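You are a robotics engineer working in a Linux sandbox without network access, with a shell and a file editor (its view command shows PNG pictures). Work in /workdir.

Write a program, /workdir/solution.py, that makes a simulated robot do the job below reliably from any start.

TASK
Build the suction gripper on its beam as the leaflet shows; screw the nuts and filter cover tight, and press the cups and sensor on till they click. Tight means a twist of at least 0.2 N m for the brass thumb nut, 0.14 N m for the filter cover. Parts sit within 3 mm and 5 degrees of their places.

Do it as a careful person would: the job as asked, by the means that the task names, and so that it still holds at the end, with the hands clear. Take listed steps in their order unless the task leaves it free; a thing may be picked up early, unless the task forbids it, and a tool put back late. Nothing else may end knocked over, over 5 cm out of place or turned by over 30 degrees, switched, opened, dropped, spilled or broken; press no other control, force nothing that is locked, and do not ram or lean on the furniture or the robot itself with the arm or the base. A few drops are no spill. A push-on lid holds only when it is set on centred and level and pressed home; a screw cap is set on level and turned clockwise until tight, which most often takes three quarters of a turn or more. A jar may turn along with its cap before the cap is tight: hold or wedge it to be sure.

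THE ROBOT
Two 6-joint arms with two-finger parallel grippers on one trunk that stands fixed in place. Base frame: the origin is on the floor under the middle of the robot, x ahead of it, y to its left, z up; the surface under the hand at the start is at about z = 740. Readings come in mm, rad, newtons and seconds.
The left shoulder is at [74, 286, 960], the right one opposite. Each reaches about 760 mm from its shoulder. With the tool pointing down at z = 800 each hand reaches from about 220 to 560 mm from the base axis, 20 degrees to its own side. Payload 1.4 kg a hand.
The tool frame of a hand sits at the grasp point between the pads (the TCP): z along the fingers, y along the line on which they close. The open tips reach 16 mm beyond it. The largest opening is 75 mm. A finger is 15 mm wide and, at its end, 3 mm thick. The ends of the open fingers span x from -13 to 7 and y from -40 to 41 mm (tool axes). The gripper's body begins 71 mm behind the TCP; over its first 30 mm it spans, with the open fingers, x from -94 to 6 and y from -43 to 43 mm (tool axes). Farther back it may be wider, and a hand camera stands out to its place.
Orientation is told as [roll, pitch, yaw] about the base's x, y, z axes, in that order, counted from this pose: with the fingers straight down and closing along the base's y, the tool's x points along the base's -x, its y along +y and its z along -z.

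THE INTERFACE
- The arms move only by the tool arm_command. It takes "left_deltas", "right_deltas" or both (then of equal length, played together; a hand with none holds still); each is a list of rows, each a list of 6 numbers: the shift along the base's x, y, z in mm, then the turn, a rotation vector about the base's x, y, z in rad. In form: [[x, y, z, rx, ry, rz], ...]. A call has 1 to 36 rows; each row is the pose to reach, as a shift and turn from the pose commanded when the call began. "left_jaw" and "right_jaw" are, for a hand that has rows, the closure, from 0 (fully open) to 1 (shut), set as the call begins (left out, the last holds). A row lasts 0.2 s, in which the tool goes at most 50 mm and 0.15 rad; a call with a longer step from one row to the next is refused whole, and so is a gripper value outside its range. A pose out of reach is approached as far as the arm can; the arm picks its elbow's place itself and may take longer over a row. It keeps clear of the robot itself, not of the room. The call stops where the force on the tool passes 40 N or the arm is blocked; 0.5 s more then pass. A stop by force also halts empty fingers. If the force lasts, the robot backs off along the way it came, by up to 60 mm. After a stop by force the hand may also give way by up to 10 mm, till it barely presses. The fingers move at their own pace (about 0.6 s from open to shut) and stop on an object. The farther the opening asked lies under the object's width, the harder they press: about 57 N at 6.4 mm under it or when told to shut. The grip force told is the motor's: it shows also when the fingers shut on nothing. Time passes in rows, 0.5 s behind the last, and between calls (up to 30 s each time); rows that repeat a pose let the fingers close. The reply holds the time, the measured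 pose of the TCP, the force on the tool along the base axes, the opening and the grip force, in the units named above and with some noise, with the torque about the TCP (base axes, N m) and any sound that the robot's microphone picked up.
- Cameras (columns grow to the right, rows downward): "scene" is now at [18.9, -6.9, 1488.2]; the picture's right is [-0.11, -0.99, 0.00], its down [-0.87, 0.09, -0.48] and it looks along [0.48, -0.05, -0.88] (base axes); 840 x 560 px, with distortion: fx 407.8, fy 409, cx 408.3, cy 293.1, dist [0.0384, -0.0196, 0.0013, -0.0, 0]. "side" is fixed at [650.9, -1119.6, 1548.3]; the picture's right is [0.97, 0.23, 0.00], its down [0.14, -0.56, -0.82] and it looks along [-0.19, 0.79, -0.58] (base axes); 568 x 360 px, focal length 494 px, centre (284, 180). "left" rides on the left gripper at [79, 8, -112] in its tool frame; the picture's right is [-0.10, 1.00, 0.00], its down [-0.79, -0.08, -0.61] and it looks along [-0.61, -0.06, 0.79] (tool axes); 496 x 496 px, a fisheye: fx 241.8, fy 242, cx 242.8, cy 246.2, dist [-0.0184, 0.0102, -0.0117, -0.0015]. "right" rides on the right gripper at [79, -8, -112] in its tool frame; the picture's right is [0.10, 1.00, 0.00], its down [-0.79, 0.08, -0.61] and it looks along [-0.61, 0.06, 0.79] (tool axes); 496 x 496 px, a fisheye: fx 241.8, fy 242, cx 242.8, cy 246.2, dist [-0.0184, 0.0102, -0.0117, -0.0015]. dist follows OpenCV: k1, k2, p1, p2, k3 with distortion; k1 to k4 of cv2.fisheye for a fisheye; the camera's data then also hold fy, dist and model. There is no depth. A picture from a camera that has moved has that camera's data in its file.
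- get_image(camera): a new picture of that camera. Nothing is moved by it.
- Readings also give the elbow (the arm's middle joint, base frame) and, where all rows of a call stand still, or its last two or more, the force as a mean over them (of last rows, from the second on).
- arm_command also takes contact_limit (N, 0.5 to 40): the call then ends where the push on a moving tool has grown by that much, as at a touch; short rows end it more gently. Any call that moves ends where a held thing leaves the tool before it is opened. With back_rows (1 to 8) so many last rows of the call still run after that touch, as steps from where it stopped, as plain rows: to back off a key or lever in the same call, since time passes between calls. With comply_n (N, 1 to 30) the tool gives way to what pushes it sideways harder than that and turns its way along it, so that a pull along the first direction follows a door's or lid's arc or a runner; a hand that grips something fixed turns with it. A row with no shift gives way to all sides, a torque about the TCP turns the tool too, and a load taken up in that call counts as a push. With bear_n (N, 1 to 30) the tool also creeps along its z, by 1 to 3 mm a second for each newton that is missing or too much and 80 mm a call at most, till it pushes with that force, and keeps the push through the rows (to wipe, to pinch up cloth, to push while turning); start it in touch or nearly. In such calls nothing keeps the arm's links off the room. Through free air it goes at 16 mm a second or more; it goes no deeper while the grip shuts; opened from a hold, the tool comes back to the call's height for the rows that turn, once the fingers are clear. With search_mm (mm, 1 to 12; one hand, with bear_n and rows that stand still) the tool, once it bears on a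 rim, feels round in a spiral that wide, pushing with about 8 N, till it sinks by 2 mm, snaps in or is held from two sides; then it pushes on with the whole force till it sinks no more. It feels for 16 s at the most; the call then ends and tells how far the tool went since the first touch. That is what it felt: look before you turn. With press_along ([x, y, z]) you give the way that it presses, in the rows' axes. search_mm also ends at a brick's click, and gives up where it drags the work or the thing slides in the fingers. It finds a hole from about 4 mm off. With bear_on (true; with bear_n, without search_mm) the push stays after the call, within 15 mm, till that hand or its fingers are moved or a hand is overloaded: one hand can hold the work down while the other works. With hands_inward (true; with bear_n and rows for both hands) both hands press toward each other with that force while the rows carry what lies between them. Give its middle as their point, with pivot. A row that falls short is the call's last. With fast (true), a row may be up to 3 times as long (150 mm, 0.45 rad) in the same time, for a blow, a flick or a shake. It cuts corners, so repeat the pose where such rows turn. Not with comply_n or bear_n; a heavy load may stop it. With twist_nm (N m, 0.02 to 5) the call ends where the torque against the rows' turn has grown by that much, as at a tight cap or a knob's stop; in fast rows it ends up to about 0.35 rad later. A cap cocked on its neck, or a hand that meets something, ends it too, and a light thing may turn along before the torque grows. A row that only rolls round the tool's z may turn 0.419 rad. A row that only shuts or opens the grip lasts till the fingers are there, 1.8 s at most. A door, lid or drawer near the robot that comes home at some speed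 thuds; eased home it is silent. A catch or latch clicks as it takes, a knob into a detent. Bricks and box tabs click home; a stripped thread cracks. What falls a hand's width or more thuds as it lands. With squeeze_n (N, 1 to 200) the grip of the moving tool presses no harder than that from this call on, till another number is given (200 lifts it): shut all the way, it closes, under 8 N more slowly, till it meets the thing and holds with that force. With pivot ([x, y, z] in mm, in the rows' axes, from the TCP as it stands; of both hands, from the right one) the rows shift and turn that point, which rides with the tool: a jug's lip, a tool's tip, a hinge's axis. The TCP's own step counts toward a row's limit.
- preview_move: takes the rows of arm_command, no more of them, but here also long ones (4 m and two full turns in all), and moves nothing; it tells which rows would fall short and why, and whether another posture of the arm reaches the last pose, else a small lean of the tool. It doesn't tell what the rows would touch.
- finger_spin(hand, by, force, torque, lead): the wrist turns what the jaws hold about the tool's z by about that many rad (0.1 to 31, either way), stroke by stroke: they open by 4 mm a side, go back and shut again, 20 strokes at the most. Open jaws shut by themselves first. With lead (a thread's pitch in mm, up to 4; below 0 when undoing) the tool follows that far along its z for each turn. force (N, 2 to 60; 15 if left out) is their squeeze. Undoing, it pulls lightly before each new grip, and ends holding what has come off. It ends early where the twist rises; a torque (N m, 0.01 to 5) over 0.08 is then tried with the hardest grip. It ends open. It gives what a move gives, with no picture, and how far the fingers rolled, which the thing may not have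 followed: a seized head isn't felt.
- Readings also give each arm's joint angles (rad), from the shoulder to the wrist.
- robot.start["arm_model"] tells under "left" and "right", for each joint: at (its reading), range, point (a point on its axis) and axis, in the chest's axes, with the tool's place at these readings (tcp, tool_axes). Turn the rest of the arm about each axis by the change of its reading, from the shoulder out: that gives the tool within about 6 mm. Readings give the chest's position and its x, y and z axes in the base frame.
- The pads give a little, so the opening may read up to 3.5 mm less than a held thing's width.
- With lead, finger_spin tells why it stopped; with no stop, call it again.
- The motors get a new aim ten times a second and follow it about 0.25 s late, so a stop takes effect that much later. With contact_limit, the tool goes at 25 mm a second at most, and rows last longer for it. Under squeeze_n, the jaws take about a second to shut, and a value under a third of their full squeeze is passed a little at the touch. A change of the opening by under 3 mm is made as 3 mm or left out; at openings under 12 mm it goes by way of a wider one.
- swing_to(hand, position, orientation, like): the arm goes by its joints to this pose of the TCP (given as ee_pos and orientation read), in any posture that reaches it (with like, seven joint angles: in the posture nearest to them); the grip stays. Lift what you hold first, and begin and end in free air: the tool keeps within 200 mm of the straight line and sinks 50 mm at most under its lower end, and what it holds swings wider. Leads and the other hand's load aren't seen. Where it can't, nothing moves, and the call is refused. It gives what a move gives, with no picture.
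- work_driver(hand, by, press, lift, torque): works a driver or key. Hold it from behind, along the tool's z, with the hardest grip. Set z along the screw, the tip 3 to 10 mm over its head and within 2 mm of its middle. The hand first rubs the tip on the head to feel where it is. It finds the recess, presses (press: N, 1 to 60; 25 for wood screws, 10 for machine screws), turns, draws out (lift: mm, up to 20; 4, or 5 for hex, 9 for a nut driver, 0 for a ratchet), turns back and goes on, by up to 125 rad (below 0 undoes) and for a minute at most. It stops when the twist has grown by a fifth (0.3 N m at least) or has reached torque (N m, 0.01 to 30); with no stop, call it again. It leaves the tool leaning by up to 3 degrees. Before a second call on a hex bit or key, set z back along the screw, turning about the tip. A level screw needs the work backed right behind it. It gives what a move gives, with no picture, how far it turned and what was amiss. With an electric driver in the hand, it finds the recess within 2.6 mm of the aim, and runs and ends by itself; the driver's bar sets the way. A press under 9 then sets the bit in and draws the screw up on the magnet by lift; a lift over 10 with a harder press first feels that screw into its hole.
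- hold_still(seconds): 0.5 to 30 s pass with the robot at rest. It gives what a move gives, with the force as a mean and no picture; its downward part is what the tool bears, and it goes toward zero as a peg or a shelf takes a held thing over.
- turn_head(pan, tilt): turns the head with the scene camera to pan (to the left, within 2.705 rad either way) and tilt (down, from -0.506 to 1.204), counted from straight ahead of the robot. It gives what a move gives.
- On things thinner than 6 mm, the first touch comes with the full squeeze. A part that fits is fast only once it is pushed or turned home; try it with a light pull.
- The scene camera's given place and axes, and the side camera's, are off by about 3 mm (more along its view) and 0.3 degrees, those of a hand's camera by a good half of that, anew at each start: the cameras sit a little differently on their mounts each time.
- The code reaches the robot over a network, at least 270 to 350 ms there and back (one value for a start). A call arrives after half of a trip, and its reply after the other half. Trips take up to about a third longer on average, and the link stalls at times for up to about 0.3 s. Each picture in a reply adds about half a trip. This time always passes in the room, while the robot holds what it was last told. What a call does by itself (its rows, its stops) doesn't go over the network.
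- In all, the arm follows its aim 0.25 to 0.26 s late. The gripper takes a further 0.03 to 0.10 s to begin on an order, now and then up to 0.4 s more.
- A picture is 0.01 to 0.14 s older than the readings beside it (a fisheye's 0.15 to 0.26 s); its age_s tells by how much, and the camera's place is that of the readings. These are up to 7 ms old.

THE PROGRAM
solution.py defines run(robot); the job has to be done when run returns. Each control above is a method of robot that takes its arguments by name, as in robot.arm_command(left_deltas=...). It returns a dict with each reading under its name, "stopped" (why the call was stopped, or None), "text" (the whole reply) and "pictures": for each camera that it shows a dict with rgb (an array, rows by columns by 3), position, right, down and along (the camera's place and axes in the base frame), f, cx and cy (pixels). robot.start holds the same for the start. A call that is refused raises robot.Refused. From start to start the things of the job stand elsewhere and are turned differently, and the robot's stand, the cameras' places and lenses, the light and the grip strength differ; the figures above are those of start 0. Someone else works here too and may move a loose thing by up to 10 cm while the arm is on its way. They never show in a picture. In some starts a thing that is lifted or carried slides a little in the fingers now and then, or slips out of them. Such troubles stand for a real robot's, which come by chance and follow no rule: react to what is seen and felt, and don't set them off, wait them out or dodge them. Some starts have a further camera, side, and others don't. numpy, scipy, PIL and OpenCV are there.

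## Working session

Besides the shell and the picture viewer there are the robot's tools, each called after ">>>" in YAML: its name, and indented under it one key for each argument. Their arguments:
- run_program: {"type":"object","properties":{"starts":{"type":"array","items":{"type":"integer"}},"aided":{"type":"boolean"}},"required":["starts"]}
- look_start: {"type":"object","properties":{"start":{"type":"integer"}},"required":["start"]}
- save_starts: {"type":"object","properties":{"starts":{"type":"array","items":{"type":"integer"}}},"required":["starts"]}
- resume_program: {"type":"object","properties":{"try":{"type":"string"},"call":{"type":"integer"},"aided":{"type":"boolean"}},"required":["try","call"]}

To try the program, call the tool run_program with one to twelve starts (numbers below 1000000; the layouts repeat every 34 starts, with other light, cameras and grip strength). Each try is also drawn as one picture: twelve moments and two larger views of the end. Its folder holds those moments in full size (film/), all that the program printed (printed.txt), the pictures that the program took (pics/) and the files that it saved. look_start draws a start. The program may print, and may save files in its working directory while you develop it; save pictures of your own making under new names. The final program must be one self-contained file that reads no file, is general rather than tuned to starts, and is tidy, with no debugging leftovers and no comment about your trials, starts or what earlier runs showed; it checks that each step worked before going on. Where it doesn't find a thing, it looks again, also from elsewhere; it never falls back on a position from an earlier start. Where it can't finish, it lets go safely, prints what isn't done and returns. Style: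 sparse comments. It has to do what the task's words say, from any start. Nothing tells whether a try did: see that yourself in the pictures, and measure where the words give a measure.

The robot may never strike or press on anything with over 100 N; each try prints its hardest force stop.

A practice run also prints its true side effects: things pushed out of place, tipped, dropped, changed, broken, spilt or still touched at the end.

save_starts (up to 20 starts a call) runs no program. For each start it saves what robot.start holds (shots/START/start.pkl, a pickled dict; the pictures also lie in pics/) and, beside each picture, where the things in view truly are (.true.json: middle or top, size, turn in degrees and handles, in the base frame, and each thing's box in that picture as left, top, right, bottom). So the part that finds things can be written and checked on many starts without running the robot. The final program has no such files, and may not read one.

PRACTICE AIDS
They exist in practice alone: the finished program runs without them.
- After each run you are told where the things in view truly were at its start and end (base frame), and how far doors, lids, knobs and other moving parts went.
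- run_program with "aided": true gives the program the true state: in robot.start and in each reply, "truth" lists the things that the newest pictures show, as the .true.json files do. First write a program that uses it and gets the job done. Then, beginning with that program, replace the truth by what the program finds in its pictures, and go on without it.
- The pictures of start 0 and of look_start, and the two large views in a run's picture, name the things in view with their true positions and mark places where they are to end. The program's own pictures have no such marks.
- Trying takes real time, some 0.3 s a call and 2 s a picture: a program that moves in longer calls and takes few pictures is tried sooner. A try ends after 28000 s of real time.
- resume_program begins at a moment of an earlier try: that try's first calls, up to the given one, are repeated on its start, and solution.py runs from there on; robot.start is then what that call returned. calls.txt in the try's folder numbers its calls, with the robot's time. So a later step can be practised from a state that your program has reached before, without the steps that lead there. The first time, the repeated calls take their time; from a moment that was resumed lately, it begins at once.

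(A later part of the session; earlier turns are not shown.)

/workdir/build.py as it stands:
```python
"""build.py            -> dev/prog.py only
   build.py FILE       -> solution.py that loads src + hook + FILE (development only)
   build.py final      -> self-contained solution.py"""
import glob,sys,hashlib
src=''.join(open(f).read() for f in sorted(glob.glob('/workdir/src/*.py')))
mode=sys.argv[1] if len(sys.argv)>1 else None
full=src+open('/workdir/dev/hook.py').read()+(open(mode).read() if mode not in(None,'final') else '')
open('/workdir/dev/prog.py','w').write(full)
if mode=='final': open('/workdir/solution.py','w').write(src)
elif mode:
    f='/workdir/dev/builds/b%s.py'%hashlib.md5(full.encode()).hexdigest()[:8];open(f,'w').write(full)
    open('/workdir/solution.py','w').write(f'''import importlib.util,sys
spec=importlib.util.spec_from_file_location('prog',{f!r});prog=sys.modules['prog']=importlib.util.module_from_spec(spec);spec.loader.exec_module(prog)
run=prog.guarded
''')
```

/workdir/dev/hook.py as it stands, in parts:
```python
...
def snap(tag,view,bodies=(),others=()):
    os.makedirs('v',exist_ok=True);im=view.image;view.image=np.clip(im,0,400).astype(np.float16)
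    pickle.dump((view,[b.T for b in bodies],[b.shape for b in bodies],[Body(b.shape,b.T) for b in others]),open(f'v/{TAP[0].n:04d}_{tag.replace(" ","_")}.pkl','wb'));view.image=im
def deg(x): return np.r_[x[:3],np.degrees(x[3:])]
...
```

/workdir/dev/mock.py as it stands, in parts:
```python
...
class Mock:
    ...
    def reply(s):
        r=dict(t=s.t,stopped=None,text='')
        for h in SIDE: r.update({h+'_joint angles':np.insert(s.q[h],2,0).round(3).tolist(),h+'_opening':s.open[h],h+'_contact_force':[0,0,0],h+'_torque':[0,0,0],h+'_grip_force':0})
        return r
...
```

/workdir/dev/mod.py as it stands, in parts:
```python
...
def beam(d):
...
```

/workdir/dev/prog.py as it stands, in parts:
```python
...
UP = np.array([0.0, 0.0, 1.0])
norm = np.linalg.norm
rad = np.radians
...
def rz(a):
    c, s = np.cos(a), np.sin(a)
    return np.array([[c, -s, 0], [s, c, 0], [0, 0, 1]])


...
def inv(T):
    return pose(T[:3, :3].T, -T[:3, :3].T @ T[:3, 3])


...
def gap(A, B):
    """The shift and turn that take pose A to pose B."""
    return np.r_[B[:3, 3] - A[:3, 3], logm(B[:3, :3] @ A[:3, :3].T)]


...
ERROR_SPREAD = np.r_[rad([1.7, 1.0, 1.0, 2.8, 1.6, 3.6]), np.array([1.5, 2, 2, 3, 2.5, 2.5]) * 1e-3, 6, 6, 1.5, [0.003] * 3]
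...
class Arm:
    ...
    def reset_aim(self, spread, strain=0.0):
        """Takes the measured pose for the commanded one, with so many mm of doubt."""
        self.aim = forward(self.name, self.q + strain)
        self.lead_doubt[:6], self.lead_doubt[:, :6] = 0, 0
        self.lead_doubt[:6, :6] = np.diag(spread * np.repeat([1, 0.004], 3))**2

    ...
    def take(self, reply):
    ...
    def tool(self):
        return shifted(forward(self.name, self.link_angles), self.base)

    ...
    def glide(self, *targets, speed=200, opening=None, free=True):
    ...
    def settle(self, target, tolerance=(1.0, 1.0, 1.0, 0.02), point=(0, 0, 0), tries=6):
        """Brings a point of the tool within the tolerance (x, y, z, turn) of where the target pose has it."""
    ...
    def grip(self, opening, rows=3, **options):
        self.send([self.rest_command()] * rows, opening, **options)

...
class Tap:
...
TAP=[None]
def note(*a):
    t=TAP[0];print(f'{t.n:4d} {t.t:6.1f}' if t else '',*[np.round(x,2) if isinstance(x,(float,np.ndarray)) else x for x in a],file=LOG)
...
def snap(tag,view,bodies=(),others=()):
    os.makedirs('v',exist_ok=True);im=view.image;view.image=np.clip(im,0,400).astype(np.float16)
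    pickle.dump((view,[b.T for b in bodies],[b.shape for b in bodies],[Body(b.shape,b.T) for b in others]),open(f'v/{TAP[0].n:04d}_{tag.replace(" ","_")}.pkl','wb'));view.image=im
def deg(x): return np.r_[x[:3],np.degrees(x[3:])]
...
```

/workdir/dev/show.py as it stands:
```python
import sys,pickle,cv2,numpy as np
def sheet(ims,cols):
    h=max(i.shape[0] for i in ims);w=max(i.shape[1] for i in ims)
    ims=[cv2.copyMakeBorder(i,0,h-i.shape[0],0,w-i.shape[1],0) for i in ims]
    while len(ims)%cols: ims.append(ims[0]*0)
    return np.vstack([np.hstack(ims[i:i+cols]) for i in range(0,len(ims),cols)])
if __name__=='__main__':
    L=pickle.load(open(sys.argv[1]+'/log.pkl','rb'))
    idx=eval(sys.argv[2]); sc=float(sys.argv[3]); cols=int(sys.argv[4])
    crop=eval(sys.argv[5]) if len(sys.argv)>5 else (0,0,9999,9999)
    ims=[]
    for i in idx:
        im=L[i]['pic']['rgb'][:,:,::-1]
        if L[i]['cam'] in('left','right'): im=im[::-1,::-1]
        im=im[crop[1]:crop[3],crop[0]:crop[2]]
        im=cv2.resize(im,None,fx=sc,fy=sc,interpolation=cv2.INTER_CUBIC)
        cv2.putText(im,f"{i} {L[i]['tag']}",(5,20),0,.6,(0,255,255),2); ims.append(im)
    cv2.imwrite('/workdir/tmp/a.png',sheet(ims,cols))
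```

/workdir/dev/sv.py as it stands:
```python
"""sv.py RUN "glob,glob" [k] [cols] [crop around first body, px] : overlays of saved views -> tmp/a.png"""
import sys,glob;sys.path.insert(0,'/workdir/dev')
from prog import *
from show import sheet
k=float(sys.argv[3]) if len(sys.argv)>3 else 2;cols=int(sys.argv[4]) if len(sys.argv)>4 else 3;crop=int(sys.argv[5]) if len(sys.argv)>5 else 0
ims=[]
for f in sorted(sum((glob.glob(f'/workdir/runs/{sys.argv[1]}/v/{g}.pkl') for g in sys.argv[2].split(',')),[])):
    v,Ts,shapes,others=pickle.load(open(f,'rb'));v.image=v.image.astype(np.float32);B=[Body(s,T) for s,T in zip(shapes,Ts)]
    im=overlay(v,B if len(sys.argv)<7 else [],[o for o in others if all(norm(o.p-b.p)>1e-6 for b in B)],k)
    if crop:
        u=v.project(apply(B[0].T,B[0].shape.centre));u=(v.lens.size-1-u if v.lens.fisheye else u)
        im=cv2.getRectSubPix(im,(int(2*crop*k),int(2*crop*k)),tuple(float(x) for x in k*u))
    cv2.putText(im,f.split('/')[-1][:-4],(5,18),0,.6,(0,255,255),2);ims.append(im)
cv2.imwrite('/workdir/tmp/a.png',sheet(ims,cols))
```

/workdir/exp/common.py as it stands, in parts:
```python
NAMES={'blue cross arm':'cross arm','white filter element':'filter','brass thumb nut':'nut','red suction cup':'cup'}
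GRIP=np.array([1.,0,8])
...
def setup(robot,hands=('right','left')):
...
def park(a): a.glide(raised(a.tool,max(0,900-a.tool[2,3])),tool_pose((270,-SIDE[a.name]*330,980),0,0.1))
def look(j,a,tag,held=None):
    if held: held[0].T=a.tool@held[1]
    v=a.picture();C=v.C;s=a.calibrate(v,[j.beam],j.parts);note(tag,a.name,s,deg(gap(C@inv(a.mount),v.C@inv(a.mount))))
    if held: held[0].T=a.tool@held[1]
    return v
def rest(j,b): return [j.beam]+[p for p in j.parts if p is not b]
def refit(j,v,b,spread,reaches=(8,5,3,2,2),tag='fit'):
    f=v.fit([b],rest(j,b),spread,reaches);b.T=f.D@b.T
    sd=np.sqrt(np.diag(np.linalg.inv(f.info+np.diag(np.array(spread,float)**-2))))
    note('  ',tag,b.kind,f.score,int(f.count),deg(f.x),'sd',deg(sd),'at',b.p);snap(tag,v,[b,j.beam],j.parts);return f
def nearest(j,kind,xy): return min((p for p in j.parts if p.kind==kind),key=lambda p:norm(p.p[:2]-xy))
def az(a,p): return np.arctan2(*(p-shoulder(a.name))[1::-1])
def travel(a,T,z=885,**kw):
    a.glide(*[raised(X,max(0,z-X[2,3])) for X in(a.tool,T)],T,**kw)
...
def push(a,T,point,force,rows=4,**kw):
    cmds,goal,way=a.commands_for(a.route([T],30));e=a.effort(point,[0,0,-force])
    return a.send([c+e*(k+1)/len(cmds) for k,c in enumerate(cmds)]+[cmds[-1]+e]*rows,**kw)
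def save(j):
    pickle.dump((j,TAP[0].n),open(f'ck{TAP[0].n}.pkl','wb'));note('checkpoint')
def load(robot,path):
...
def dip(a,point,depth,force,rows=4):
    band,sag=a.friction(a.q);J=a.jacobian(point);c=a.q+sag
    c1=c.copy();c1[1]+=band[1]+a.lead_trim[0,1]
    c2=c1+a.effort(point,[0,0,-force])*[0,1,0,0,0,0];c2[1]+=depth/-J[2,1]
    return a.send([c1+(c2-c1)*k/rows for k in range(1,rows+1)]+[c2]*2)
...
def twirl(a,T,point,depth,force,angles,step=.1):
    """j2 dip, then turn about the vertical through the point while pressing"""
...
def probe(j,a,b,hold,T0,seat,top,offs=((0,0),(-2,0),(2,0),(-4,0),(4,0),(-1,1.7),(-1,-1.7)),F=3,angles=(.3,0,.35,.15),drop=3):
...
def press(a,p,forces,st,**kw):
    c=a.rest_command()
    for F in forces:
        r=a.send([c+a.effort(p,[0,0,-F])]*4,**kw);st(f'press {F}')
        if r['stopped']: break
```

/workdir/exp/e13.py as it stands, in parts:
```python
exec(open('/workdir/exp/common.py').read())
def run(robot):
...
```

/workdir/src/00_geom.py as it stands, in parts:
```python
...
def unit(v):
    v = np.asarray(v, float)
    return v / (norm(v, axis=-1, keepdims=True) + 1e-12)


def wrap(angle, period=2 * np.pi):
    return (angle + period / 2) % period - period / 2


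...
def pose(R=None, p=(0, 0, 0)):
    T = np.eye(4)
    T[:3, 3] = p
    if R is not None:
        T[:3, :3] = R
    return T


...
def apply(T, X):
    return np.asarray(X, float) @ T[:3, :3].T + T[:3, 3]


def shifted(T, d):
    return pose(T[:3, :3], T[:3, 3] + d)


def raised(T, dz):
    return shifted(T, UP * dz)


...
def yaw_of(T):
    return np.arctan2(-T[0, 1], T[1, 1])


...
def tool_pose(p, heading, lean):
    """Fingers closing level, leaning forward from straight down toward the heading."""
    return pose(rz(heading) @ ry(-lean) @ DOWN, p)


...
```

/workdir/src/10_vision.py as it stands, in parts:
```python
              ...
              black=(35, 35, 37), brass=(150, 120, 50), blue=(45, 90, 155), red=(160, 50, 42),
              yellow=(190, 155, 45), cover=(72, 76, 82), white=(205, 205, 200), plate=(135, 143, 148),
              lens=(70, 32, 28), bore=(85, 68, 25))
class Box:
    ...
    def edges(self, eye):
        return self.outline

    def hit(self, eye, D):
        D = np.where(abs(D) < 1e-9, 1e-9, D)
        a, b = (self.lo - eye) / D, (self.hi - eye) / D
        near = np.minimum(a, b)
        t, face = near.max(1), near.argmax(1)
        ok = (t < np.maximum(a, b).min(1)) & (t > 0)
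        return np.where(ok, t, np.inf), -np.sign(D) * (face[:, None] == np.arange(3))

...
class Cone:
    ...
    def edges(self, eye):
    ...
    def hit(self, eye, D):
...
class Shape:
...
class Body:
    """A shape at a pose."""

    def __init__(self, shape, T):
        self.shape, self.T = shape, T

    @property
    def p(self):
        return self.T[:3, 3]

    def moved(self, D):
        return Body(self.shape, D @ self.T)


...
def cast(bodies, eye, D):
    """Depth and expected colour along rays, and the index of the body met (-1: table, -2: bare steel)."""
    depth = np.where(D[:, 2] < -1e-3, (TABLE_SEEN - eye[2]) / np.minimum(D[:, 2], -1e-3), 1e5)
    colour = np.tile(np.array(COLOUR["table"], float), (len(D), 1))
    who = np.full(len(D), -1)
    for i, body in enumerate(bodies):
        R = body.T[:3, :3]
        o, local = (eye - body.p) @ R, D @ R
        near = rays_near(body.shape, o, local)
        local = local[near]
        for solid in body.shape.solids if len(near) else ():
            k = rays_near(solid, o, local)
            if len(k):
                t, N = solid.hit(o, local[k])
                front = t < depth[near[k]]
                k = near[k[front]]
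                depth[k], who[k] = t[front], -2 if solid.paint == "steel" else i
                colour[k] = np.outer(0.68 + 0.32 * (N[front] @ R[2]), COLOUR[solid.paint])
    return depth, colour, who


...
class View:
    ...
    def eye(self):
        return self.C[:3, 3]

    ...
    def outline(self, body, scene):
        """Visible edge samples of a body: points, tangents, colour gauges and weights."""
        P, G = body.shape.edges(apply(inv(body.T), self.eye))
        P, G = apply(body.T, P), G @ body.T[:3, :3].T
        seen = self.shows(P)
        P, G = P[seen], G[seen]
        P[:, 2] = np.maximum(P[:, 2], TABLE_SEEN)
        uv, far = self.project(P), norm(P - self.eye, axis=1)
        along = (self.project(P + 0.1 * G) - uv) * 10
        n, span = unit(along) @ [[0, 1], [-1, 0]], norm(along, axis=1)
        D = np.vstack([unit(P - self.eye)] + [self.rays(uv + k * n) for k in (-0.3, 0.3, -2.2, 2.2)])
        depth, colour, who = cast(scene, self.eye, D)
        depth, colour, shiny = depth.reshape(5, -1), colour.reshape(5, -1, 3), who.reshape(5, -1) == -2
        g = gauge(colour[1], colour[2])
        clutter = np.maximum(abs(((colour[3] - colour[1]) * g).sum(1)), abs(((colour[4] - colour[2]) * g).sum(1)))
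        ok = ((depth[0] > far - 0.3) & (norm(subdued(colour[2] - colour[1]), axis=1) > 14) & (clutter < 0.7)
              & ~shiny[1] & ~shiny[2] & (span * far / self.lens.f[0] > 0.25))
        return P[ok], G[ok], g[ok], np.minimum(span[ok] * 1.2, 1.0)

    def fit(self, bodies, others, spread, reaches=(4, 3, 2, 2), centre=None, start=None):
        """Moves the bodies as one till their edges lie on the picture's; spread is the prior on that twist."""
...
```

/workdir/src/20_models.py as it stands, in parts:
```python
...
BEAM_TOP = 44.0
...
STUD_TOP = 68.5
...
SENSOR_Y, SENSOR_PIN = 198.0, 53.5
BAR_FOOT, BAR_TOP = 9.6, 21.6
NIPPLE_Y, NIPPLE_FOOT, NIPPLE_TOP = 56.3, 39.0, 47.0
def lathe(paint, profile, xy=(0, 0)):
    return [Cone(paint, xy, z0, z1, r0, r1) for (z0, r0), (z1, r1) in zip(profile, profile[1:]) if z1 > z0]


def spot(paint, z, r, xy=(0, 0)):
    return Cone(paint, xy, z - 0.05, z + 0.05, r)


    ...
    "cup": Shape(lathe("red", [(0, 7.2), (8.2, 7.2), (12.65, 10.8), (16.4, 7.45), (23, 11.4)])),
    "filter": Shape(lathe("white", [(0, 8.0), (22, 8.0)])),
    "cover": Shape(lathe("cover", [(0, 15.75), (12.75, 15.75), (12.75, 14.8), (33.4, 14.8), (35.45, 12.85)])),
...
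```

View /workdir/tmp/a.png

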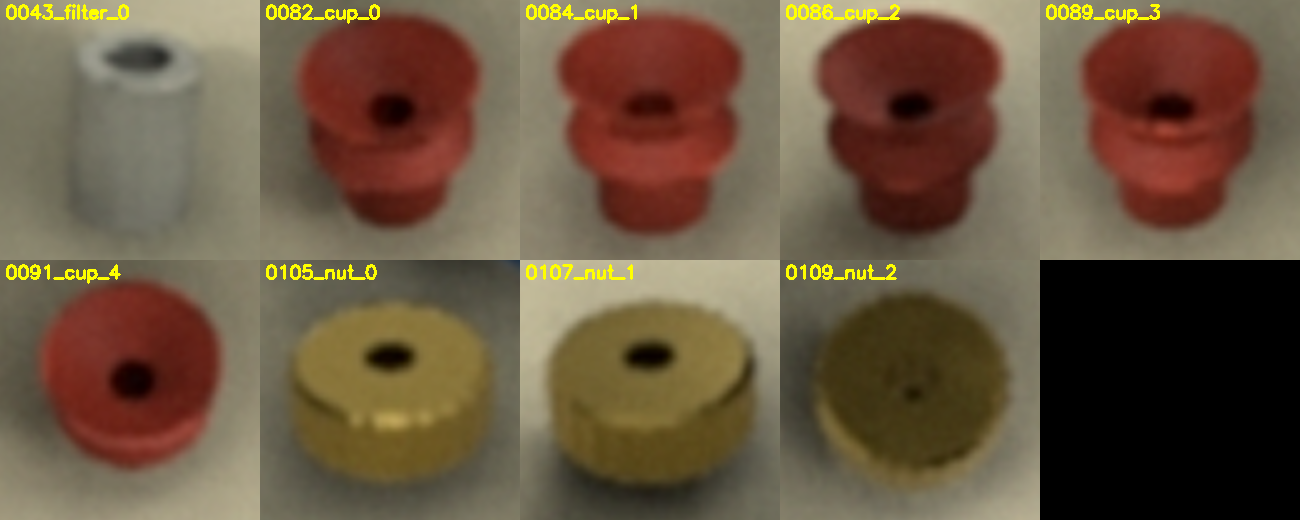

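```bash
cd /workdir; python3 - <<'EOF'
s=open('/workdir/src/20_models.py').read()
s=s.replace('"filter": Shape(lathe("white", [(0, 8.0), (22, 8.0)])),','"filter": Shape(lathe("white", [(0, 8.0), (22, 8.0)]) + [spot("jig", z, 4.4) for z in (0, 22)]),')
s=s.replace("BAR_FOOT, BAR_TOP = 9.6, 21.6","BAR_FOOT, BAR_TOP = 9.4, 21.4")
open('/workdir/src/20_models.py','w').write(s)
s=open('/workdir/src/10_vision.py').read()
s=s.replace('white=(205, 205, 200)','white=(185, 190, 186)')
open('/workdir/src/10_vision.py','w').write(s)
s=open('/workdir/exp/common.py').read()
s+='''
def cov_ray(v,p,along,across,turn):
    d=unit(p-v.eye);S=np.zeros((6,6));S[:3,:3]=across**2*np.eye(3)+(along**2-across**2)*np.outer(d,d);S[3:,3:]=np.diag(turn)**2;return S
def refit2(j,v,b,S,reaches=(5,3,2,2),tag='fit'):
    f=v.fit([b],rest(j,b),S,reaches);b.T=f.D@b.T
    note('  ',tag,b.kind,f.score,int(f.count),deg(f.x),'at',b.p);snap(tag,v,[b,j.beam],j.parts);return f
def pick2(j,a,b,h,lean,width,heading=None,**kw):
    def G():
        hd=heading if heading is not None else az(a,b.p) if b.kind!='cross arm' else az(a,b.p)+wrap(yaw_of(b.T)+np.pi/2-az(a,b.p),np.pi)
        return tool_pose(b.p+UP*h,hd,lean)@pose(None,-GRIP)
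    yaw=b.kind in('cross arm','sensor')
    travel(a,raised(G(),45),opening=width+16);v=look(j,a,'over')
    refit(j,v,b,[8,8,.01,1e-4,1e-4,.1 if yaw else 1e-4],(12,8,5,3,2,2),'over')
    a.glide(raised(G(),12),speed=80);v=look(j,a,'near');refit(j,v,b,[2,2,.01,1e-4,1e-4,.03 if yaw else 1e-4],tag='near')
    f=v.fit([b],rest(j,b),[3,3,3,1e-4,1e-4,1e-4],(3,2,2));note('   free z',f.x[:3])
    a.glide(G(),speed=50);a.settle(G());note('at grasp',deg(gap(G(),a.tool)))
    a.grip(0,rows=kw.pop('rows',6),**kw);note('closed',a.opening,a.reply[a.name+'_grip_force'],deg(gap(G(),a.tool)))
    hold=inv(a.tool)@b.T;hold[1,3]=0
    a.glide(raised(a.tool,40),speed=80);note('opening',a.opening)
    return hold
def aim2(j,a,b,hold,seat,lift,parent=None,n=2):
    rnd=b.kind not in('cross arm','sensor')
    def goal(dz):
        S=seat()
        if rnd: T=pose(rz(az(a,S[:3,3])-yaw_of(inv(hold))),S[:3,3])@inv(hold)
        else: T=min((S@pose(rz(k))@inv(hold) for k in(0,np.pi)),key=lambda T:abs(yaw_of(T)))
        return raised(T,dz)
    travel(a,goal(lift+12));hold0=hold
    for k in range(n):
        v=look(j,a,'aim',(b,hold0))
        if parent: refit(j,v,parent,[.3,.3,.1,.003,.003,.03],(4,3,2,2),'parent')
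        f=v.fit([b],rest(j,b),[3,3,3,.02,.02,.02],(4,3,2,2));note('   free',deg(f.x))
        refit2(j,v,b,cov_ray(v,b.p,.05,1.5,[.02,.02,1e-4 if rnd else .02]),(5,3,2,2),'held');hold=inv(a.tool)@b.T
        note('off',b.p-seat()[:3,3])
        if k==0: a.glide(goal(lift+3),speed=40)
    return hold,goal
def true_of(robot,b):
    T=[t for t in robot.truth or [] if norm(np.array(t['centre'][:2])-b.p[:2])<15 and NAMES.get(t['name'])==b.kind]
    return [(t['centre'],t['tilt'],t['yaw'],t['foot_top_z']) for t in T]
'''
open('/workdir/exp/common.py','w').write(s)
EOF
cat > exp/e14.py <<'EOF'
exec(open('/workdir/exp/common.py').read())
def run(robot):
    robot=TAP[0]=Tap(robot);j=setup(robot);save(j)
    a=j.arms['left'];b=nearest(j,'cross arm',(310,76))
    hold=pick2(j,a,b,19,rad(20),22,squeeze_n=200)
    seat=lambda:j.beam.T@pose(rz(np.pi/2),(0,138,BEAM_TOP-BAR_FOOT))
    hold,goal=aim2(j,a,b,hold,seat,STUD_TOP-BEAM_TOP)
    st=probe(j,a,b,hold,goal(0),seat,STUD_TOP-BEAM_TOP,angles=(.2,-.2,.1,0),drop=2.5)
    for dz in(10,0):
        push(a,goal(dz),(a.tool@hold)[:3,3],4,rows=2);st(f'down {dz}');note('yaw',np.degrees(yaw_of(a.tool)-yaw_of(goal(0))))
    press(a,(a.tool@hold)[:3,3],(8,),st)
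    a.grip(0);a.grip(40);a.glide(raised(a.tool,30),speed=80,free=False);b.T=seat()
    v=look(j,a,'open');refit(j,v,b,[1,1,3,.02,.02,.05],(5,3,2,2),'placed');note('err',deg(gap(seat(),b.T)),true_of(robot,b))
    parent=b;parent.T=pose(rz(yaw_of(b.T)),seat()[:3,3]);save(j)
    for xy,h,sq,side in(((402,167),14,4,1),((359,77),12,8,-1)):
        b=nearest(j,'cup',xy)
        hold=pick2(j,a,b,h,rad(20),22,squeeze_n=sq,rows=9)
        s=side*np.sign(parent.T[0,1])
        seat=lambda:pose(None,apply(parent.T,[0,s*NIPPLE_Y,NIPPLE_FOOT]))
        hold,goal=aim2(j,a,b,hold,seat,8,parent)
        j.held=(b,hold,parent,s);save(j)
        try: st=probe(j,a,b,hold,goal(0),seat,8,drop=1.5,offs=((0,0),(-2,0),(2,0)))
        except Trouble: note('no entry');return
        v=look(j,a,'in',(b,hold));snap('in',v,[b,parent],j.parts);note(true_of(robot,b))
        a.grip(0,rows=4,squeeze_n=200);st('hard')
        press(a,(a.tool@hold)[:3,3],(5,8,11,14,17,20,24),st)
        v=look(j,a,'pressed',(b,hold));snap('pressed',v,[b,parent],j.parts)
        a.grip(0);st('relaxed');a.grip(40);b.T=seat()
        v=look(j,a,'open');refit(j,v,b,[1,1,3,.02,.02,1e-4],(5,3,2,2),'cup');note('cup height',b.p-seat()[:3,3],true_of(robot,b))
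        a.glide(raised(a.tool,50),speed=80,free=False)
    park(a);save(j)
EOF
python3 build.py exp/e14.py; timeout 300 python3 dev/mock.py 0 | tail -5
```

```text
  90  160.2 relaxed [-57.98   1.96 -42.33] tilt [11.4  -5.62] F [0. 0. 0.] 15
  92  161.6 open left 0.97 [ 0.04  0.02 -0.01  0.01 -0.    0.  ]
  92  161.6    cup cup 0.0 0 [0. 0. 0. 0. 0. 0.] sd [1.   1.   3.   1.15 1.15 0.01] at [436.75 118.37 813.6 ]
  92  161.6 cup height [0. 0. 0.] []
  94  167.8 checkpoint
```

>>> run_program:
  starts: [0]
  aided: true

```text
start 0: the program ran to its end; ended at 189 s after 92 calls; force stops 0; side effects: none; picture: runs/027_start0/film.png
truly, at the start (base frame, mm): blue cross arm middle [405.0, -115.0, 763.0], turned 9.0 degrees; blue cross arm middle [310.0, 76.0, 763.0], turned -177.0 degrees; blue cross arm middle [464.0, 390.0, 763.0], turned -78.0 degrees; blue cross arm middle [340.0, 307.0, 763.0], turned 0.0 degrees; white filter element middle [619.0, -170.0, 751.0], turned -147.0 degrees; brass thumb nut middle [623.0, 378.0, 747.0], turned 13.0 degrees; red suction cup middle [541.0, -432.0, 751.0], turned -36.0 degrees; red suction cup middle [660.0, -262.0, 751.0], turned 101.0 degrees; brass thumb nut middle [556.0, 32.0, 747.0], turned 22.0 degrees; red suction cup middle [293.0, -297.0, 751.0], turned 53.0 degrees; red suction cup middle [359.0, 77.0, 751.0], turned 28.0 degrees; brass thumb nut middle [296.0, 233.0, 747.0], turned 169.0 degrees; red suction cup middle [572.0, -247.0, 751.0], turned 80.0 degrees; red suction cup middle [246.0, -141.0, 751.0], turned -121.0 degrees; brass thumb nut middle [644.0, 333.0, 747.0], turned 169.0 degrees; red suction cup middle [402.0, 167.0, 751.0], turned 134.0 degrees
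truly, at the end (base frame, mm): blue cross arm middle [405.0, -115.0, 763.0], turned 9.0 degrees; blue cross arm middle [493.0, 116.0, 798.0], turned -90.0 degrees; blue cross arm middle [464.0, 390.0, 763.0], turned -78.0 degrees; blue cross arm middle [340.0, 307.0, 763.0], turned 0.0 degrees; white filter element middle [619.0, -170.0, 751.0], turned -147.0 degrees; brass thumb nut middle [623.0, 378.0, 747.0], turned 13.0 degrees; red suction cup middle [541.0, -432.0, 751.0], turned -36.0 degrees; red suction cup middle [660.0, -262.0, 751.0], turned 101.0 degrees; brass thumb nut middle [556.0, 32.0, 747.0], turned 22.0 degrees; red suction cup middle [293.0, -297.0, 751.0], turned 53.0 degrees; red suction cup middle [359.0, 77.0, 751.0], turned 28.0 degrees; brass thumb nut middle [296.0, 233.0, 747.0], turned 169.0 degrees; red suction cup middle [572.0, -247.0, 751.0], turned 80.0 degrees; red suction cup middle [246.0, -141.0, 751.0], turned -121.0 degrees; brass thumb nut middle [644.0, 333.0, 747.0], turned 169.0 degrees; red suction cup middle [533.0, 110.0, 750.0], turned 117.0 degrees
EXC Trouble('the left arm fell short')
```

```bash
cd /workdir; cat runs/027_start0/log.txt | cut -c1-220; python3 dev/sv.py 027_start0 "*held*,*_in,*pressed*,*_cup" 4 4 48
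```

```text
   3    6.4 cal right 0.84 [-3.42  3.56  4.24  1.04  1.69 -5.72]
   5   11.4 cal right 0.77 [-0.01 -2.99 -1.92  0.08  0.13  0.48]
   7   17.0 cal right 0.82 [-0.09  2.25 -0.13  0.38 -0.12  0.09]
   9   21.6 cal right 0.8 [-1.12 -0.68 -1.24 -0.18  0.15  0.36]
  12   29.1 cal left 0.83 [ 1.77  1.95  5.51  1.82 -1.39 -0.09]
  14   33.5 cal left 0.77 [-3.24 -1.36 -0.24  0.12 -0.25 -0.25]
  16   39.2 cal left 0.79 [-1.73 -0.09 -0.66 -0.05 -0.13  0.04]
  18   44.0 cal left 0.78 [ 0.26  0.7  -0.44  0.21 -0.17 -0.19]
  19   48.8 checkpoint
  21   54.2 over left 0.84 [-0.29  0.87  0.42  0.21 -0.1  -0.02]
  21   54.2    over cross arm 0.61 229 [-0.31  0.74  0.   -0.    0.   -0.09] sd [0.13 0.24 0.01 0.01 0.01 0.17] at [309.69  76.74 740.  ]
  23   57.1 near left 0.8 [-0.04  0.24  0.49 -0.12 -0.09  0.06]
  23   57.1    near cross arm 0.49 236 [ 0.09  0.3   0.    0.    0.   -0.21] sd [0.13 0.22 0.01 0.01 0.01 0.15] at [309.78  77.05 740.  ]
  23   57.1    free z [0.07 0.7  1.53]
  25   61.1 at grasp [-0.55 -0.04 -0.18 -0.21 -0.26  0.06]
  26   63.2 closed 21.4 56.7 [-0.55 -0.04 -0.18 -0.21 -0.26  0.06]
  27   65.6 opening 21.4
  29   71.5 aim left 0.8 [-0.77  1.8  -0.7   0.01  0.17  0.34]
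  29   71.5    free [ 1.08 -0.27  1.62 -0.23 -0.32  0.33]
  29   71.5    held cross arm 0.53 189 [ 1.2  -0.33  1.27 -0.3  -0.22  0.32] at [488.92 120.69 804.16]
  29   71.5 off [-4.14  2.24 29.56]
  31   74.2 aim left 0.74 [-1.02 -0.47 -0.19  0.15  0.1  -0.39]
  31   74.2    free [ 1.03 -0.3   1.68 -0.31 -0.32  0.3 ]
  31   74.2    held cross arm 0.52 189 [ 1.17 -0.37  1.28 -0.37 -0.21  0.29] at [491.63 117.86 802.05]
  31   74.2 off [-1.43 -0.59 27.45]
  36   82.0 hover [ 0.5  -0.36 26.04] tilt [-0.24 -0.52] F [ 1.3 -0.8 -1.8] 21.4
  37   86.7  twirl [-1.11 -0.51 24.57] tilt [0.27 0.17] F [ 3.81 -3.09  0.7 ] 21.4
  43   96.4 hover [-1.57 -0.11 24.56] tilt [0.01 0.2 ] F [-1.4 -0.  -1.3] 21.4
  44  101.1  twirl [-2.93  0.37 23.1 ] tilt [-0.02  0.26] F [ 4.31 -2.49  0.6 ] 21.4
  49  109.5 hover [ 2.37  0.1  26.47] tilt [-0.33  0.06] F [ 1.1  0.  -1.6] 21.4
  50  114.2  twirl [-1.42  0.51 14.49] tilt [ 0.7  -0.12] F [ 4.91 -3.19 -0.8 ] 21.4
  51  116.1 down 10 [-1.18  0.18  2.6 ] tilt [0.23 0.1 ] F [0.78 0.14 2.49] 21.4
  51  116.1 yaw -0.08
  52  117.7 down 0 [-1.52  0.33  1.69] tilt [0.34 0.06] F [-1.36  1.12  7.58] 21.4
  52  117.7 yaw -0.08
  53  119.4 press 8 [-1.51  0.33  1.69] tilt [0.34 0.06] F [0.09 0.2  8.12] 21.4
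  57  124.6 open left 0.78 [ 1.8   1.04  1.32 -0.08 -0.41  0.36]
  57  124.6    placed cross arm 0.66 211 [ 0.24  0.32 -0.6  -0.07  0.5   0.23] sd [0.46 0.29 0.64 0.66 0.37 0.16] at [493.3  118.76 774.  ]
  57  124.6 err [ 0.24  0.32 -0.6  -0.07  0.5   0.23] [([493.0, 116.0, 798.0], 0, -90.0, [775.0, 822.0])]
  57  124.6 checkpoint
  59  128.7 over left 0.78 [ 0.7   0.95  1.04 -0.12 -0.17  0.19]
  59  128.7    over cup 0.77 100 [-0.01  1.63  0.    0.    0.    0.  ] sd [0.26 0.21 0.01 0.01 0.01 0.01] at [401.99 168.63 740.  ]
  61  131.5 near left 0.8 [ 0.12  0.48  0.07 -0.03  0.    0.14]
  61  131.5    near cup 0.59 141 [ 0.15  0.24  0.   -0.    0.    0.  ] sd [0.24 0.2  0.01 0.01 0.01 0.01] at [402.14 168.87 740.  ]
  61  131.5    free z [-0.3   0.15  0.29]
  62  134.1 at grasp [ 0.25  0.31  0.05 -0.   -0.18 -0.09]
  63  136.7 closed 17.2 7.2 [ 0.47  0.23  0.09 -0.02 -0.23 -0.09]
  64  139.3 opening 17.2
  66  142.7 aim left 0.74 [ 0.15  1.68 -1.51  0.18 -0.03  0.27]
  66  142.7    parent cross arm 0.64 234 [-0.02  0.19 -0.01 -0.03  0.02  0.09] sd [0.22 0.11 0.1  0.16 0.17 0.15] at [493.04 118.63 774.59]
  66  142.7    free [ 1.12  0.82  0.31  0.01 -0.02  0.  ]
  66  142.7    held cup 0.26 72 [ 0.8   0.86  0.41 -0.01  0.03 -0.  ] at [548.69 120.21 830.22]
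  66  142.7 off [-0.66  1.14 16.64]
  68  145.2 aim left 0.75 [ 0.95 -0.16  0.36 -0.04 -0.26  0.01]
  68  145.2    parent cross arm 0.61 222 [-0.02  0.26 -0.01 -0.03  0.01  0.06] sd [0.22 0.11 0.1  0.16 0.17 0.16] at [493.02 118.89 774.58]
  68  145.2    free [1.48 0.68 0.19 0.   0.02 0.  ]
  68  145.2    held cup 0.23 72 [ 0.84  0.87  0.47 -0.    0.08 -0.  ] at [550.98 119.33 824.95]
  68  145.2 off [ 1.65 -0.08 11.4 ]
  68  145.2 checkpoint
  71  150.1 hover [ 0.01  0.04 10.01] tilt [0.18 0.06] F [0.  0.  0.1] 17.2
  72  154.4  twirl [-0.75  0.33  7.07] tilt [0.54 0.63] F [ 6.15 -1.35  1.4 ] 17.2
  77  163.7 hover [-1.41  0.04  9.7 ] tilt [-0.08  0.07] F [ 4.27 -0.88  0.  ] 17.2
  78  167.9  twirl [-4.17  0.42  5.52] tilt [0.73 0.5 ] F [4.37 0.01 1.7 ] 17.0
  79  167.9 in left 0.77 [-1.38 -1.57 -1.57 -0.01  0.22 -0.29]
  79  167.9 [([544.0, 114.0, 831.0], 12, 133.0, [817.0, 845.0])]
  80  170.2 hard [-5.81 -2.41  3.46] tilt [1.19 0.52] F [ 1.09 -0.3   0.24] 12.8
  81  171.8 press 5 [-6.22 -2.41  3.06] tilt [1.26 0.49] F [ 0.78 -0.02  2.37] 12.8
  82  173.4 press 8 [-6.81 -2.04  2.24] tilt [1.32 0.35] F [3.11 0.22 5.34] 12.8
  83  175.1 press 11 [-5.37 -2.04 -0.71] tilt [1.   0.47] F [1.6  0.44 6.93] 12.8
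  84  176.8 press 14 [-5.82 -2.04 -2.23] tilt [1.16 0.41] F [ 0.31 -0.06  8.57] 12.8
  85  178.4 press 17 [-6.72 -1.66 -3.81] tilt [1.34 0.23] F [-0.56 -0.33 11.67] 12.8
  86  180.1 press 20 [-7.37 -1.66 -4.39] tilt [1.45 0.19] F [ 0.16 -0.15 15.09] 12.8
  87  181.7 press 24 [-12.93  -1.56  -8.72] tilt [ 2.72 -0.32] F [-2.01 -0.52 19.02] 13.1
  88  181.7 pressed left 0.0 [0. 0. 0. 0. 0. 0.]
  89  184.6 relaxed [-14.87  -6.16  -5.42] tilt [ 4.33 -0.27] F [-7.93 -1.57 -4.14] 12.8
  91  186.1 open left 0.72 [ 0.35 -0.23  0.55 -0.03 -0.13 -0.05]
  91  186.1    cup cup 0.12 97 [ 0.38 -0.03  2.61  0.01  0.18 -0.  ] sd [0.91 0.71 1.36 1.1  1.13 0.01] at [549.71 119.38 816.16]
  91  186.1 cup height [ 0.38 -0.03  2.61] []
  92  188.7    ! left hand out of reach, approached as far as the arm can=row 6 (row 6: the arm can't take that pose from this posture; short by 8.0 mm and 0.0 rad)
Traceback (most recent call last):
  File "/workdir/dev/builds/b8a2d8cbd.py", line 920, in guarded
    try: run(robot)
         ~~~^^^^^^^
  File "/workdir/dev/builds/b8a2d8cbd.py", line 952, in run
    a.glide(raised(a.tool,50),speed=80,free=False)
    ~~~~~~~^^^^^^^^^^^^^^^^^^^^^^^^^^^^^^^^^^^^^^^
  File "/workdir/dev/builds/b8a2d8cbd.py", line 735, in glide
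    reply = self.send(commands + commands[-1:] * 2 + [goal + self.friction(goal)[1]], opening)
  File "/workdir/dev/builds/b8a2d8cbd.py", line 702, in send
    raise Trouble(f"the {self.name} arm fell short")
prog.Trouble: the left arm fell short
```

View /workdir/tmp/a.png

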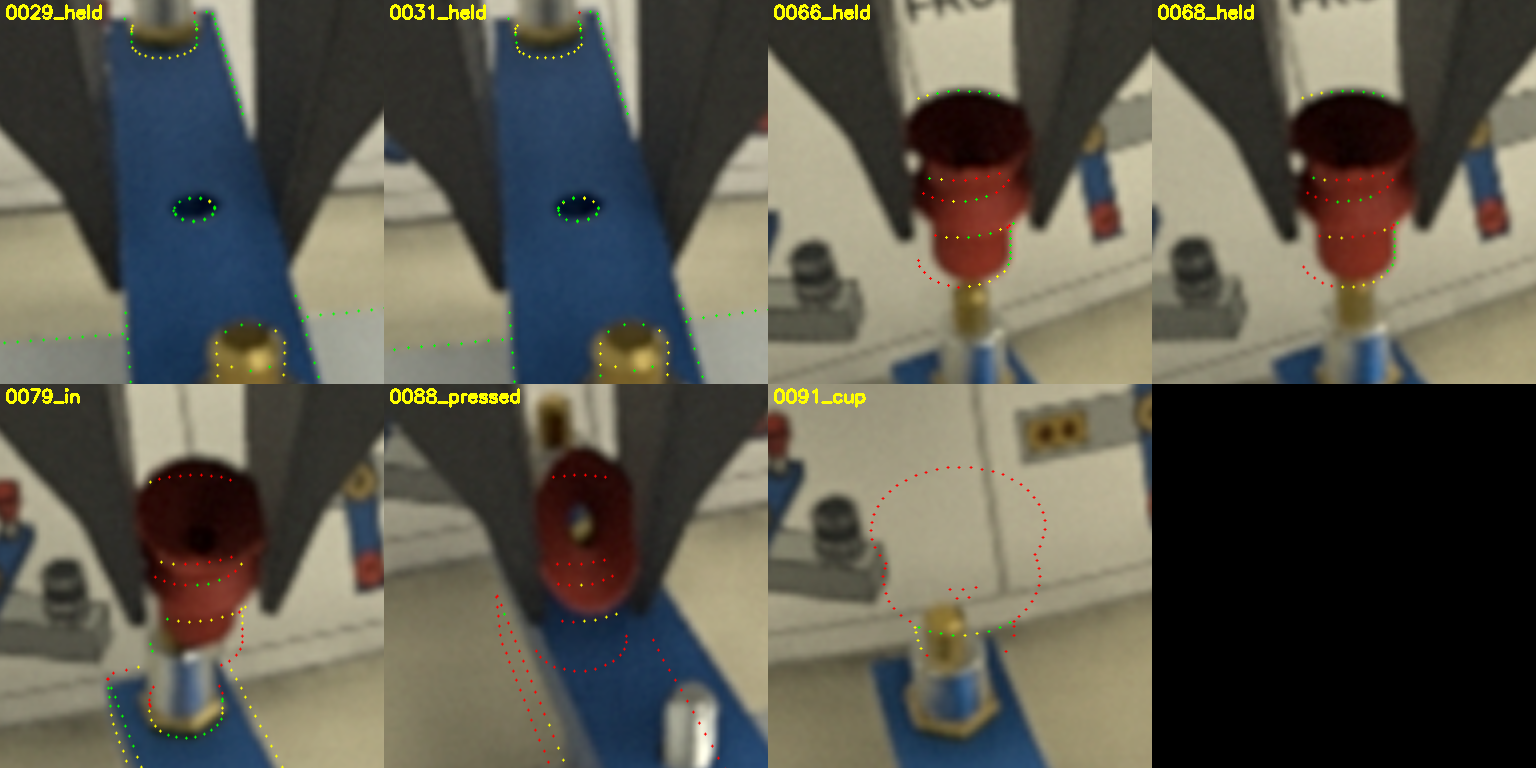

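```bash
cd /workdir; python3 - <<'EOF'
s=open('/workdir/src/10_vision.py').read()
s=s.replace('''    """A shape at a pose."""

    def __init__(self, shape, T):
        self.shape, self.T = shape, T
''','''    """A shape at a pose, squashed along its y by a factor."""

    squash = 1.0

    def __init__(self, shape, T, squash=1.0):
        self.shape, self.T, self.squash = shape, T, squash
''').replace('''    def moved(self, D):
        return Body(self.shape, D @ self.T)
''','''    @property
    def frame(self):
        return self.T * [1, self.squash, 1, 1]

    def moved(self, D):
        return Body(self.shape, D @ self.T, self.squash)
''').replace('''        o, local = (eye - body.p) @ R, D @ R
        near''','''        scale = [1, body.squash, 1]
        o, local = (eye - body.p) @ R / scale, D @ R / scale
        stretch = norm(local, axis=1)
        local = local / stretch[:, None]
        near''').replace('''                t, N = solid.hit(o, local[k])
''','''                t, N = solid.hit(o, local[k])
                t = t / stretch[near[k]]
''').replace('''        P, G = body.shape.edges(apply(inv(body.T), self.eye))
        P, G = apply(body.T, P), G @ body.T[:3, :3].T
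''','''        P, G = body.shape.edges(apply(inv(body.T), self.eye) / [1, body.squash, 1])
        P, G = apply(body.frame, P), G @ body.frame[:3, :3].T
''')
open('/workdir/src/10_vision.py','w').write(s)
s=open('/workdir/dev/hook.py').read()
s=s.replace("[b.shape for b in bodies],[Body(b.shape,b.T) for b in others])","[(b.shape,b.squash) for b in bodies],[Body(b.shape,b.T,b.squash) for b in others])")
open('/workdir/dev/hook.py','w').write(s)
s=open('/workdir/dev/sv.py').read()
s=s.replace("B=[Body(s,T) for s,T in zip(shapes,Ts)]","B=[Body(s[0],T,s[1]) if isinstance(s,tuple) else Body(s,T) for s,T in zip(shapes,Ts)]")
open('/workdir/dev/sv.py','w').write(s)
s=open('/workdir/exp/common.py').read()
s=s.replace("    hold=inv(a.tool)@b.T;hold[1,3]=0\n    a.glide(raised(a.tool,40),speed=80);note('opening',a.opening)","    if not yaw: b.T=pose(rz(yaw_of(a.tool)),b.p)\n    if b.kind=='cup': b.squash=(a.opening+.8)/22.8\n    hold=inv(a.tool)@b.T;hold[1,3]=0\n    a.glide(raised(a.tool,40),speed=80);note('opening',a.opening)")
s=s.replace("pose(rz(az(a,S[:3,3])-yaw_of(inv(hold))),S[:3,3])@inv(hold)\n        else: T=min((S@pose(rz(k))@inv(hold) for k in(0,np.pi)),key=lambda T:abs(yaw_of(T)))\n        return raised(T,dz)\n    travel(a,goal(lift+12));hold0","pose(rz(az(a,S[:3,3])-yaw_of(inv(hold))),S[:3,3])@inv(hold)\n        else: T=min((S@pose(rz(k))@inv(hold) for k in(0,np.pi)),key=lambda T:abs(yaw_of(T)))\n        return raised(T,dz)\n    travel(a,goal(lift+12));hold0")
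open('/workdir/exp/common.py','w').write(s)
EOF
cat > exp/e15.py <<'EOF'
exec(open('/workdir/exp/common.py').read())
def run(robot):
    robot=TAP[0]=Tap(robot);j=load(robot,'024_start0/ck209.pkl')
    a=j.arms['left'];r=robot.swing_to(hand='left',position=(np.array(a.reply['left_ee_pos'])+[0,0,30]).tolist(),orientation=list(a.reply['left_orientation']));a.take(r);a.reset_aim(3)
    a.doubt=a.doubt+np.diag(ERROR_SPREAD*.15)**2
    bx,by=j.beam.p[:2];g=1
    for p,hd,ln in(((bx-120,g*200,960),0,10),((bx-40,by+g*170,890),-g*.9,25),((bx-30,by+g*170,890),g*.6,25),((bx,by+g*60,890),-g*.5,38)):
        a.glide(tool_pose(p,hd,rad(ln)),opening=75);look(j,a,'cal')
    parent=nearest(j,'cross arm',(493,116));parent.T=j.beam.T@pose(rz(np.pi/2),(0,138,BEAM_TOP-BAR_FOOT));save(j)
    b=nearest(j,'cup',(402,167));b.T[2,3]=740
    hold=pick2(j,a,b,12,rad(20),22,squeeze_n=200)
    s=np.sign(parent.T[0,1])
    seat=lambda:pose(None,apply(parent.T,[0,s*NIPPLE_Y,NIPPLE_FOOT]))
    hold,goal=aim2(j,a,b,hold,seat,8,parent)
    j.held=(b,hold,parent,s);save(j)
    T0=goal(0);R=rz(yaw_of(T0))
    def st(tag): note(tag,((a.tool@hold)[:3,3]-seat()[:3,3])@R,'tilt',np.degrees((a.tool@hold)[:2,2]),'F',a.force@R,a.opening)
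    for off in(3,2,1,0,-1,-2):
        T=shifted(T0,R@[off+.6,0,9.7]);a.glide(raised(T,1),speed=60)
        a.settle(T,(.3,.3,.8,.02),hold[:3,3],tries=5);note('==',off);st('hover')
        dip(a,(a.tool@hold)[:3,3],4,3);st(' dip')
        v=look(j,a,'on',(b,hold));snap('on',v,[b,parent],j.parts);note(true_of(robot,b),true_of(robot,parent))
        twirl(a,shifted(T0,R@[off,0,7]),(a.tool@hold)[:3,3],1,3,[.2,-.2,0]);st(' twirl')
        a.glide(raised(a.tool,8),speed=30,free=False)
    v=look(j,a,'end',(b,hold));refit2(j,v,b,cov_ray(v,b.p,.05,1.5,[.1,.1,1e-4]),(5,3,2,2),'held')
EOF
python3 build.py exp/e15.py
```

```text
(no output)
```

>>> resume_program:
  try: "runs/024_start0"
  call: 209
  aided: true

```text
start 0: the program ran to its end; ended at 673 s after 72 calls; force stops 0; side effects: gr cup6 is still touched; picture: runs/028_start0/film.png
truly, at the start (base frame, mm): blue cross arm middle [405.0, -115.0, 763.0], turned 9.0 degrees; blue cross arm middle [310.0, 76.0, 763.0], turned -177.0 degrees; blue cross arm middle [464.0, 390.0, 763.0], turned -78.0 degrees; blue cross arm middle [340.0, 307.0, 763.0], turned 0.0 degrees; white filter element middle [619.0, -170.0, 751.0], turned -147.0 degrees; brass thumb nut middle [623.0, 378.0, 747.0], turned 13.0 degrees; red suction cup middle [541.0, -432.0, 751.0], turned -36.0 degrees; red suction cup middle [660.0, -262.0, 751.0], turned 101.0 degrees; brass thumb nut middle [556.0, 32.0, 747.0], turned 22.0 degrees; red suction cup middle [293.0, -297.0, 751.0], turned 53.0 degrees; red suction cup middle [359.0, 77.0, 751.0], turned 28.0 degrees; brass thumb nut middle [296.0, 233.0, 747.0], turned 169.0 degrees; red suction cup middle [572.0, -247.0, 751.0], turned 80.0 degrees;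 red suction cup middle [246.0, -141.0, 751.0], turned -121.0 degrees; brass thumb nut middle [644.0, 333.0, 747.0], turned 169.0 degrees; red suction cup middle [402.0, 167.0, 751.0], turned 134.0 degrees
truly, at the end (base frame, mm): blue cross arm middle [493.0, -161.0, 798.0], turned -89.0 degrees; blue cross arm middle [310.0, 76.0, 763.0], turned -177.0 degrees; blue cross arm middle [464.0, 390.0, 763.0], turned -78.0 degrees; blue cross arm middle [493.0, 115.0, 798.0], turned -88.0 degrees; white filter element middle [619.0, -170.0, 751.0], turned -147.0 degrees; brass thumb nut middle [623.0, 378.0, 747.0], turned 13.0 degrees; red suction cup middle [541.0, -432.0, 751.0], turned -36.0 degrees; red suction cup middle [660.0, -262.0, 751.0], turned 101.0 degrees; brass thumb nut middle [556.0, 32.0, 747.0], turned 22.0 degrees; red suction cup middle [293.0, -297.0, 751.0], turned 53.0 degrees; red suction cup middle [359.0, 77.0, 751.0], turned 28.0 degrees; brass thumb nut middle [493.0, 116.0, 803.0], turned 144.0 degrees; red suction cup middle [572.0, -247.0, 751.0], turned 80.0 degrees; red suction cup middle [246.0, -141.0, 751.0], turned -121.0 degrees; brass thumb nut middle [644.0, 333.0, 747.0], turned 169.0 degrees; red suction cup middle [547.0, 118.0, 839.0], turned 131.0 degrees
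```

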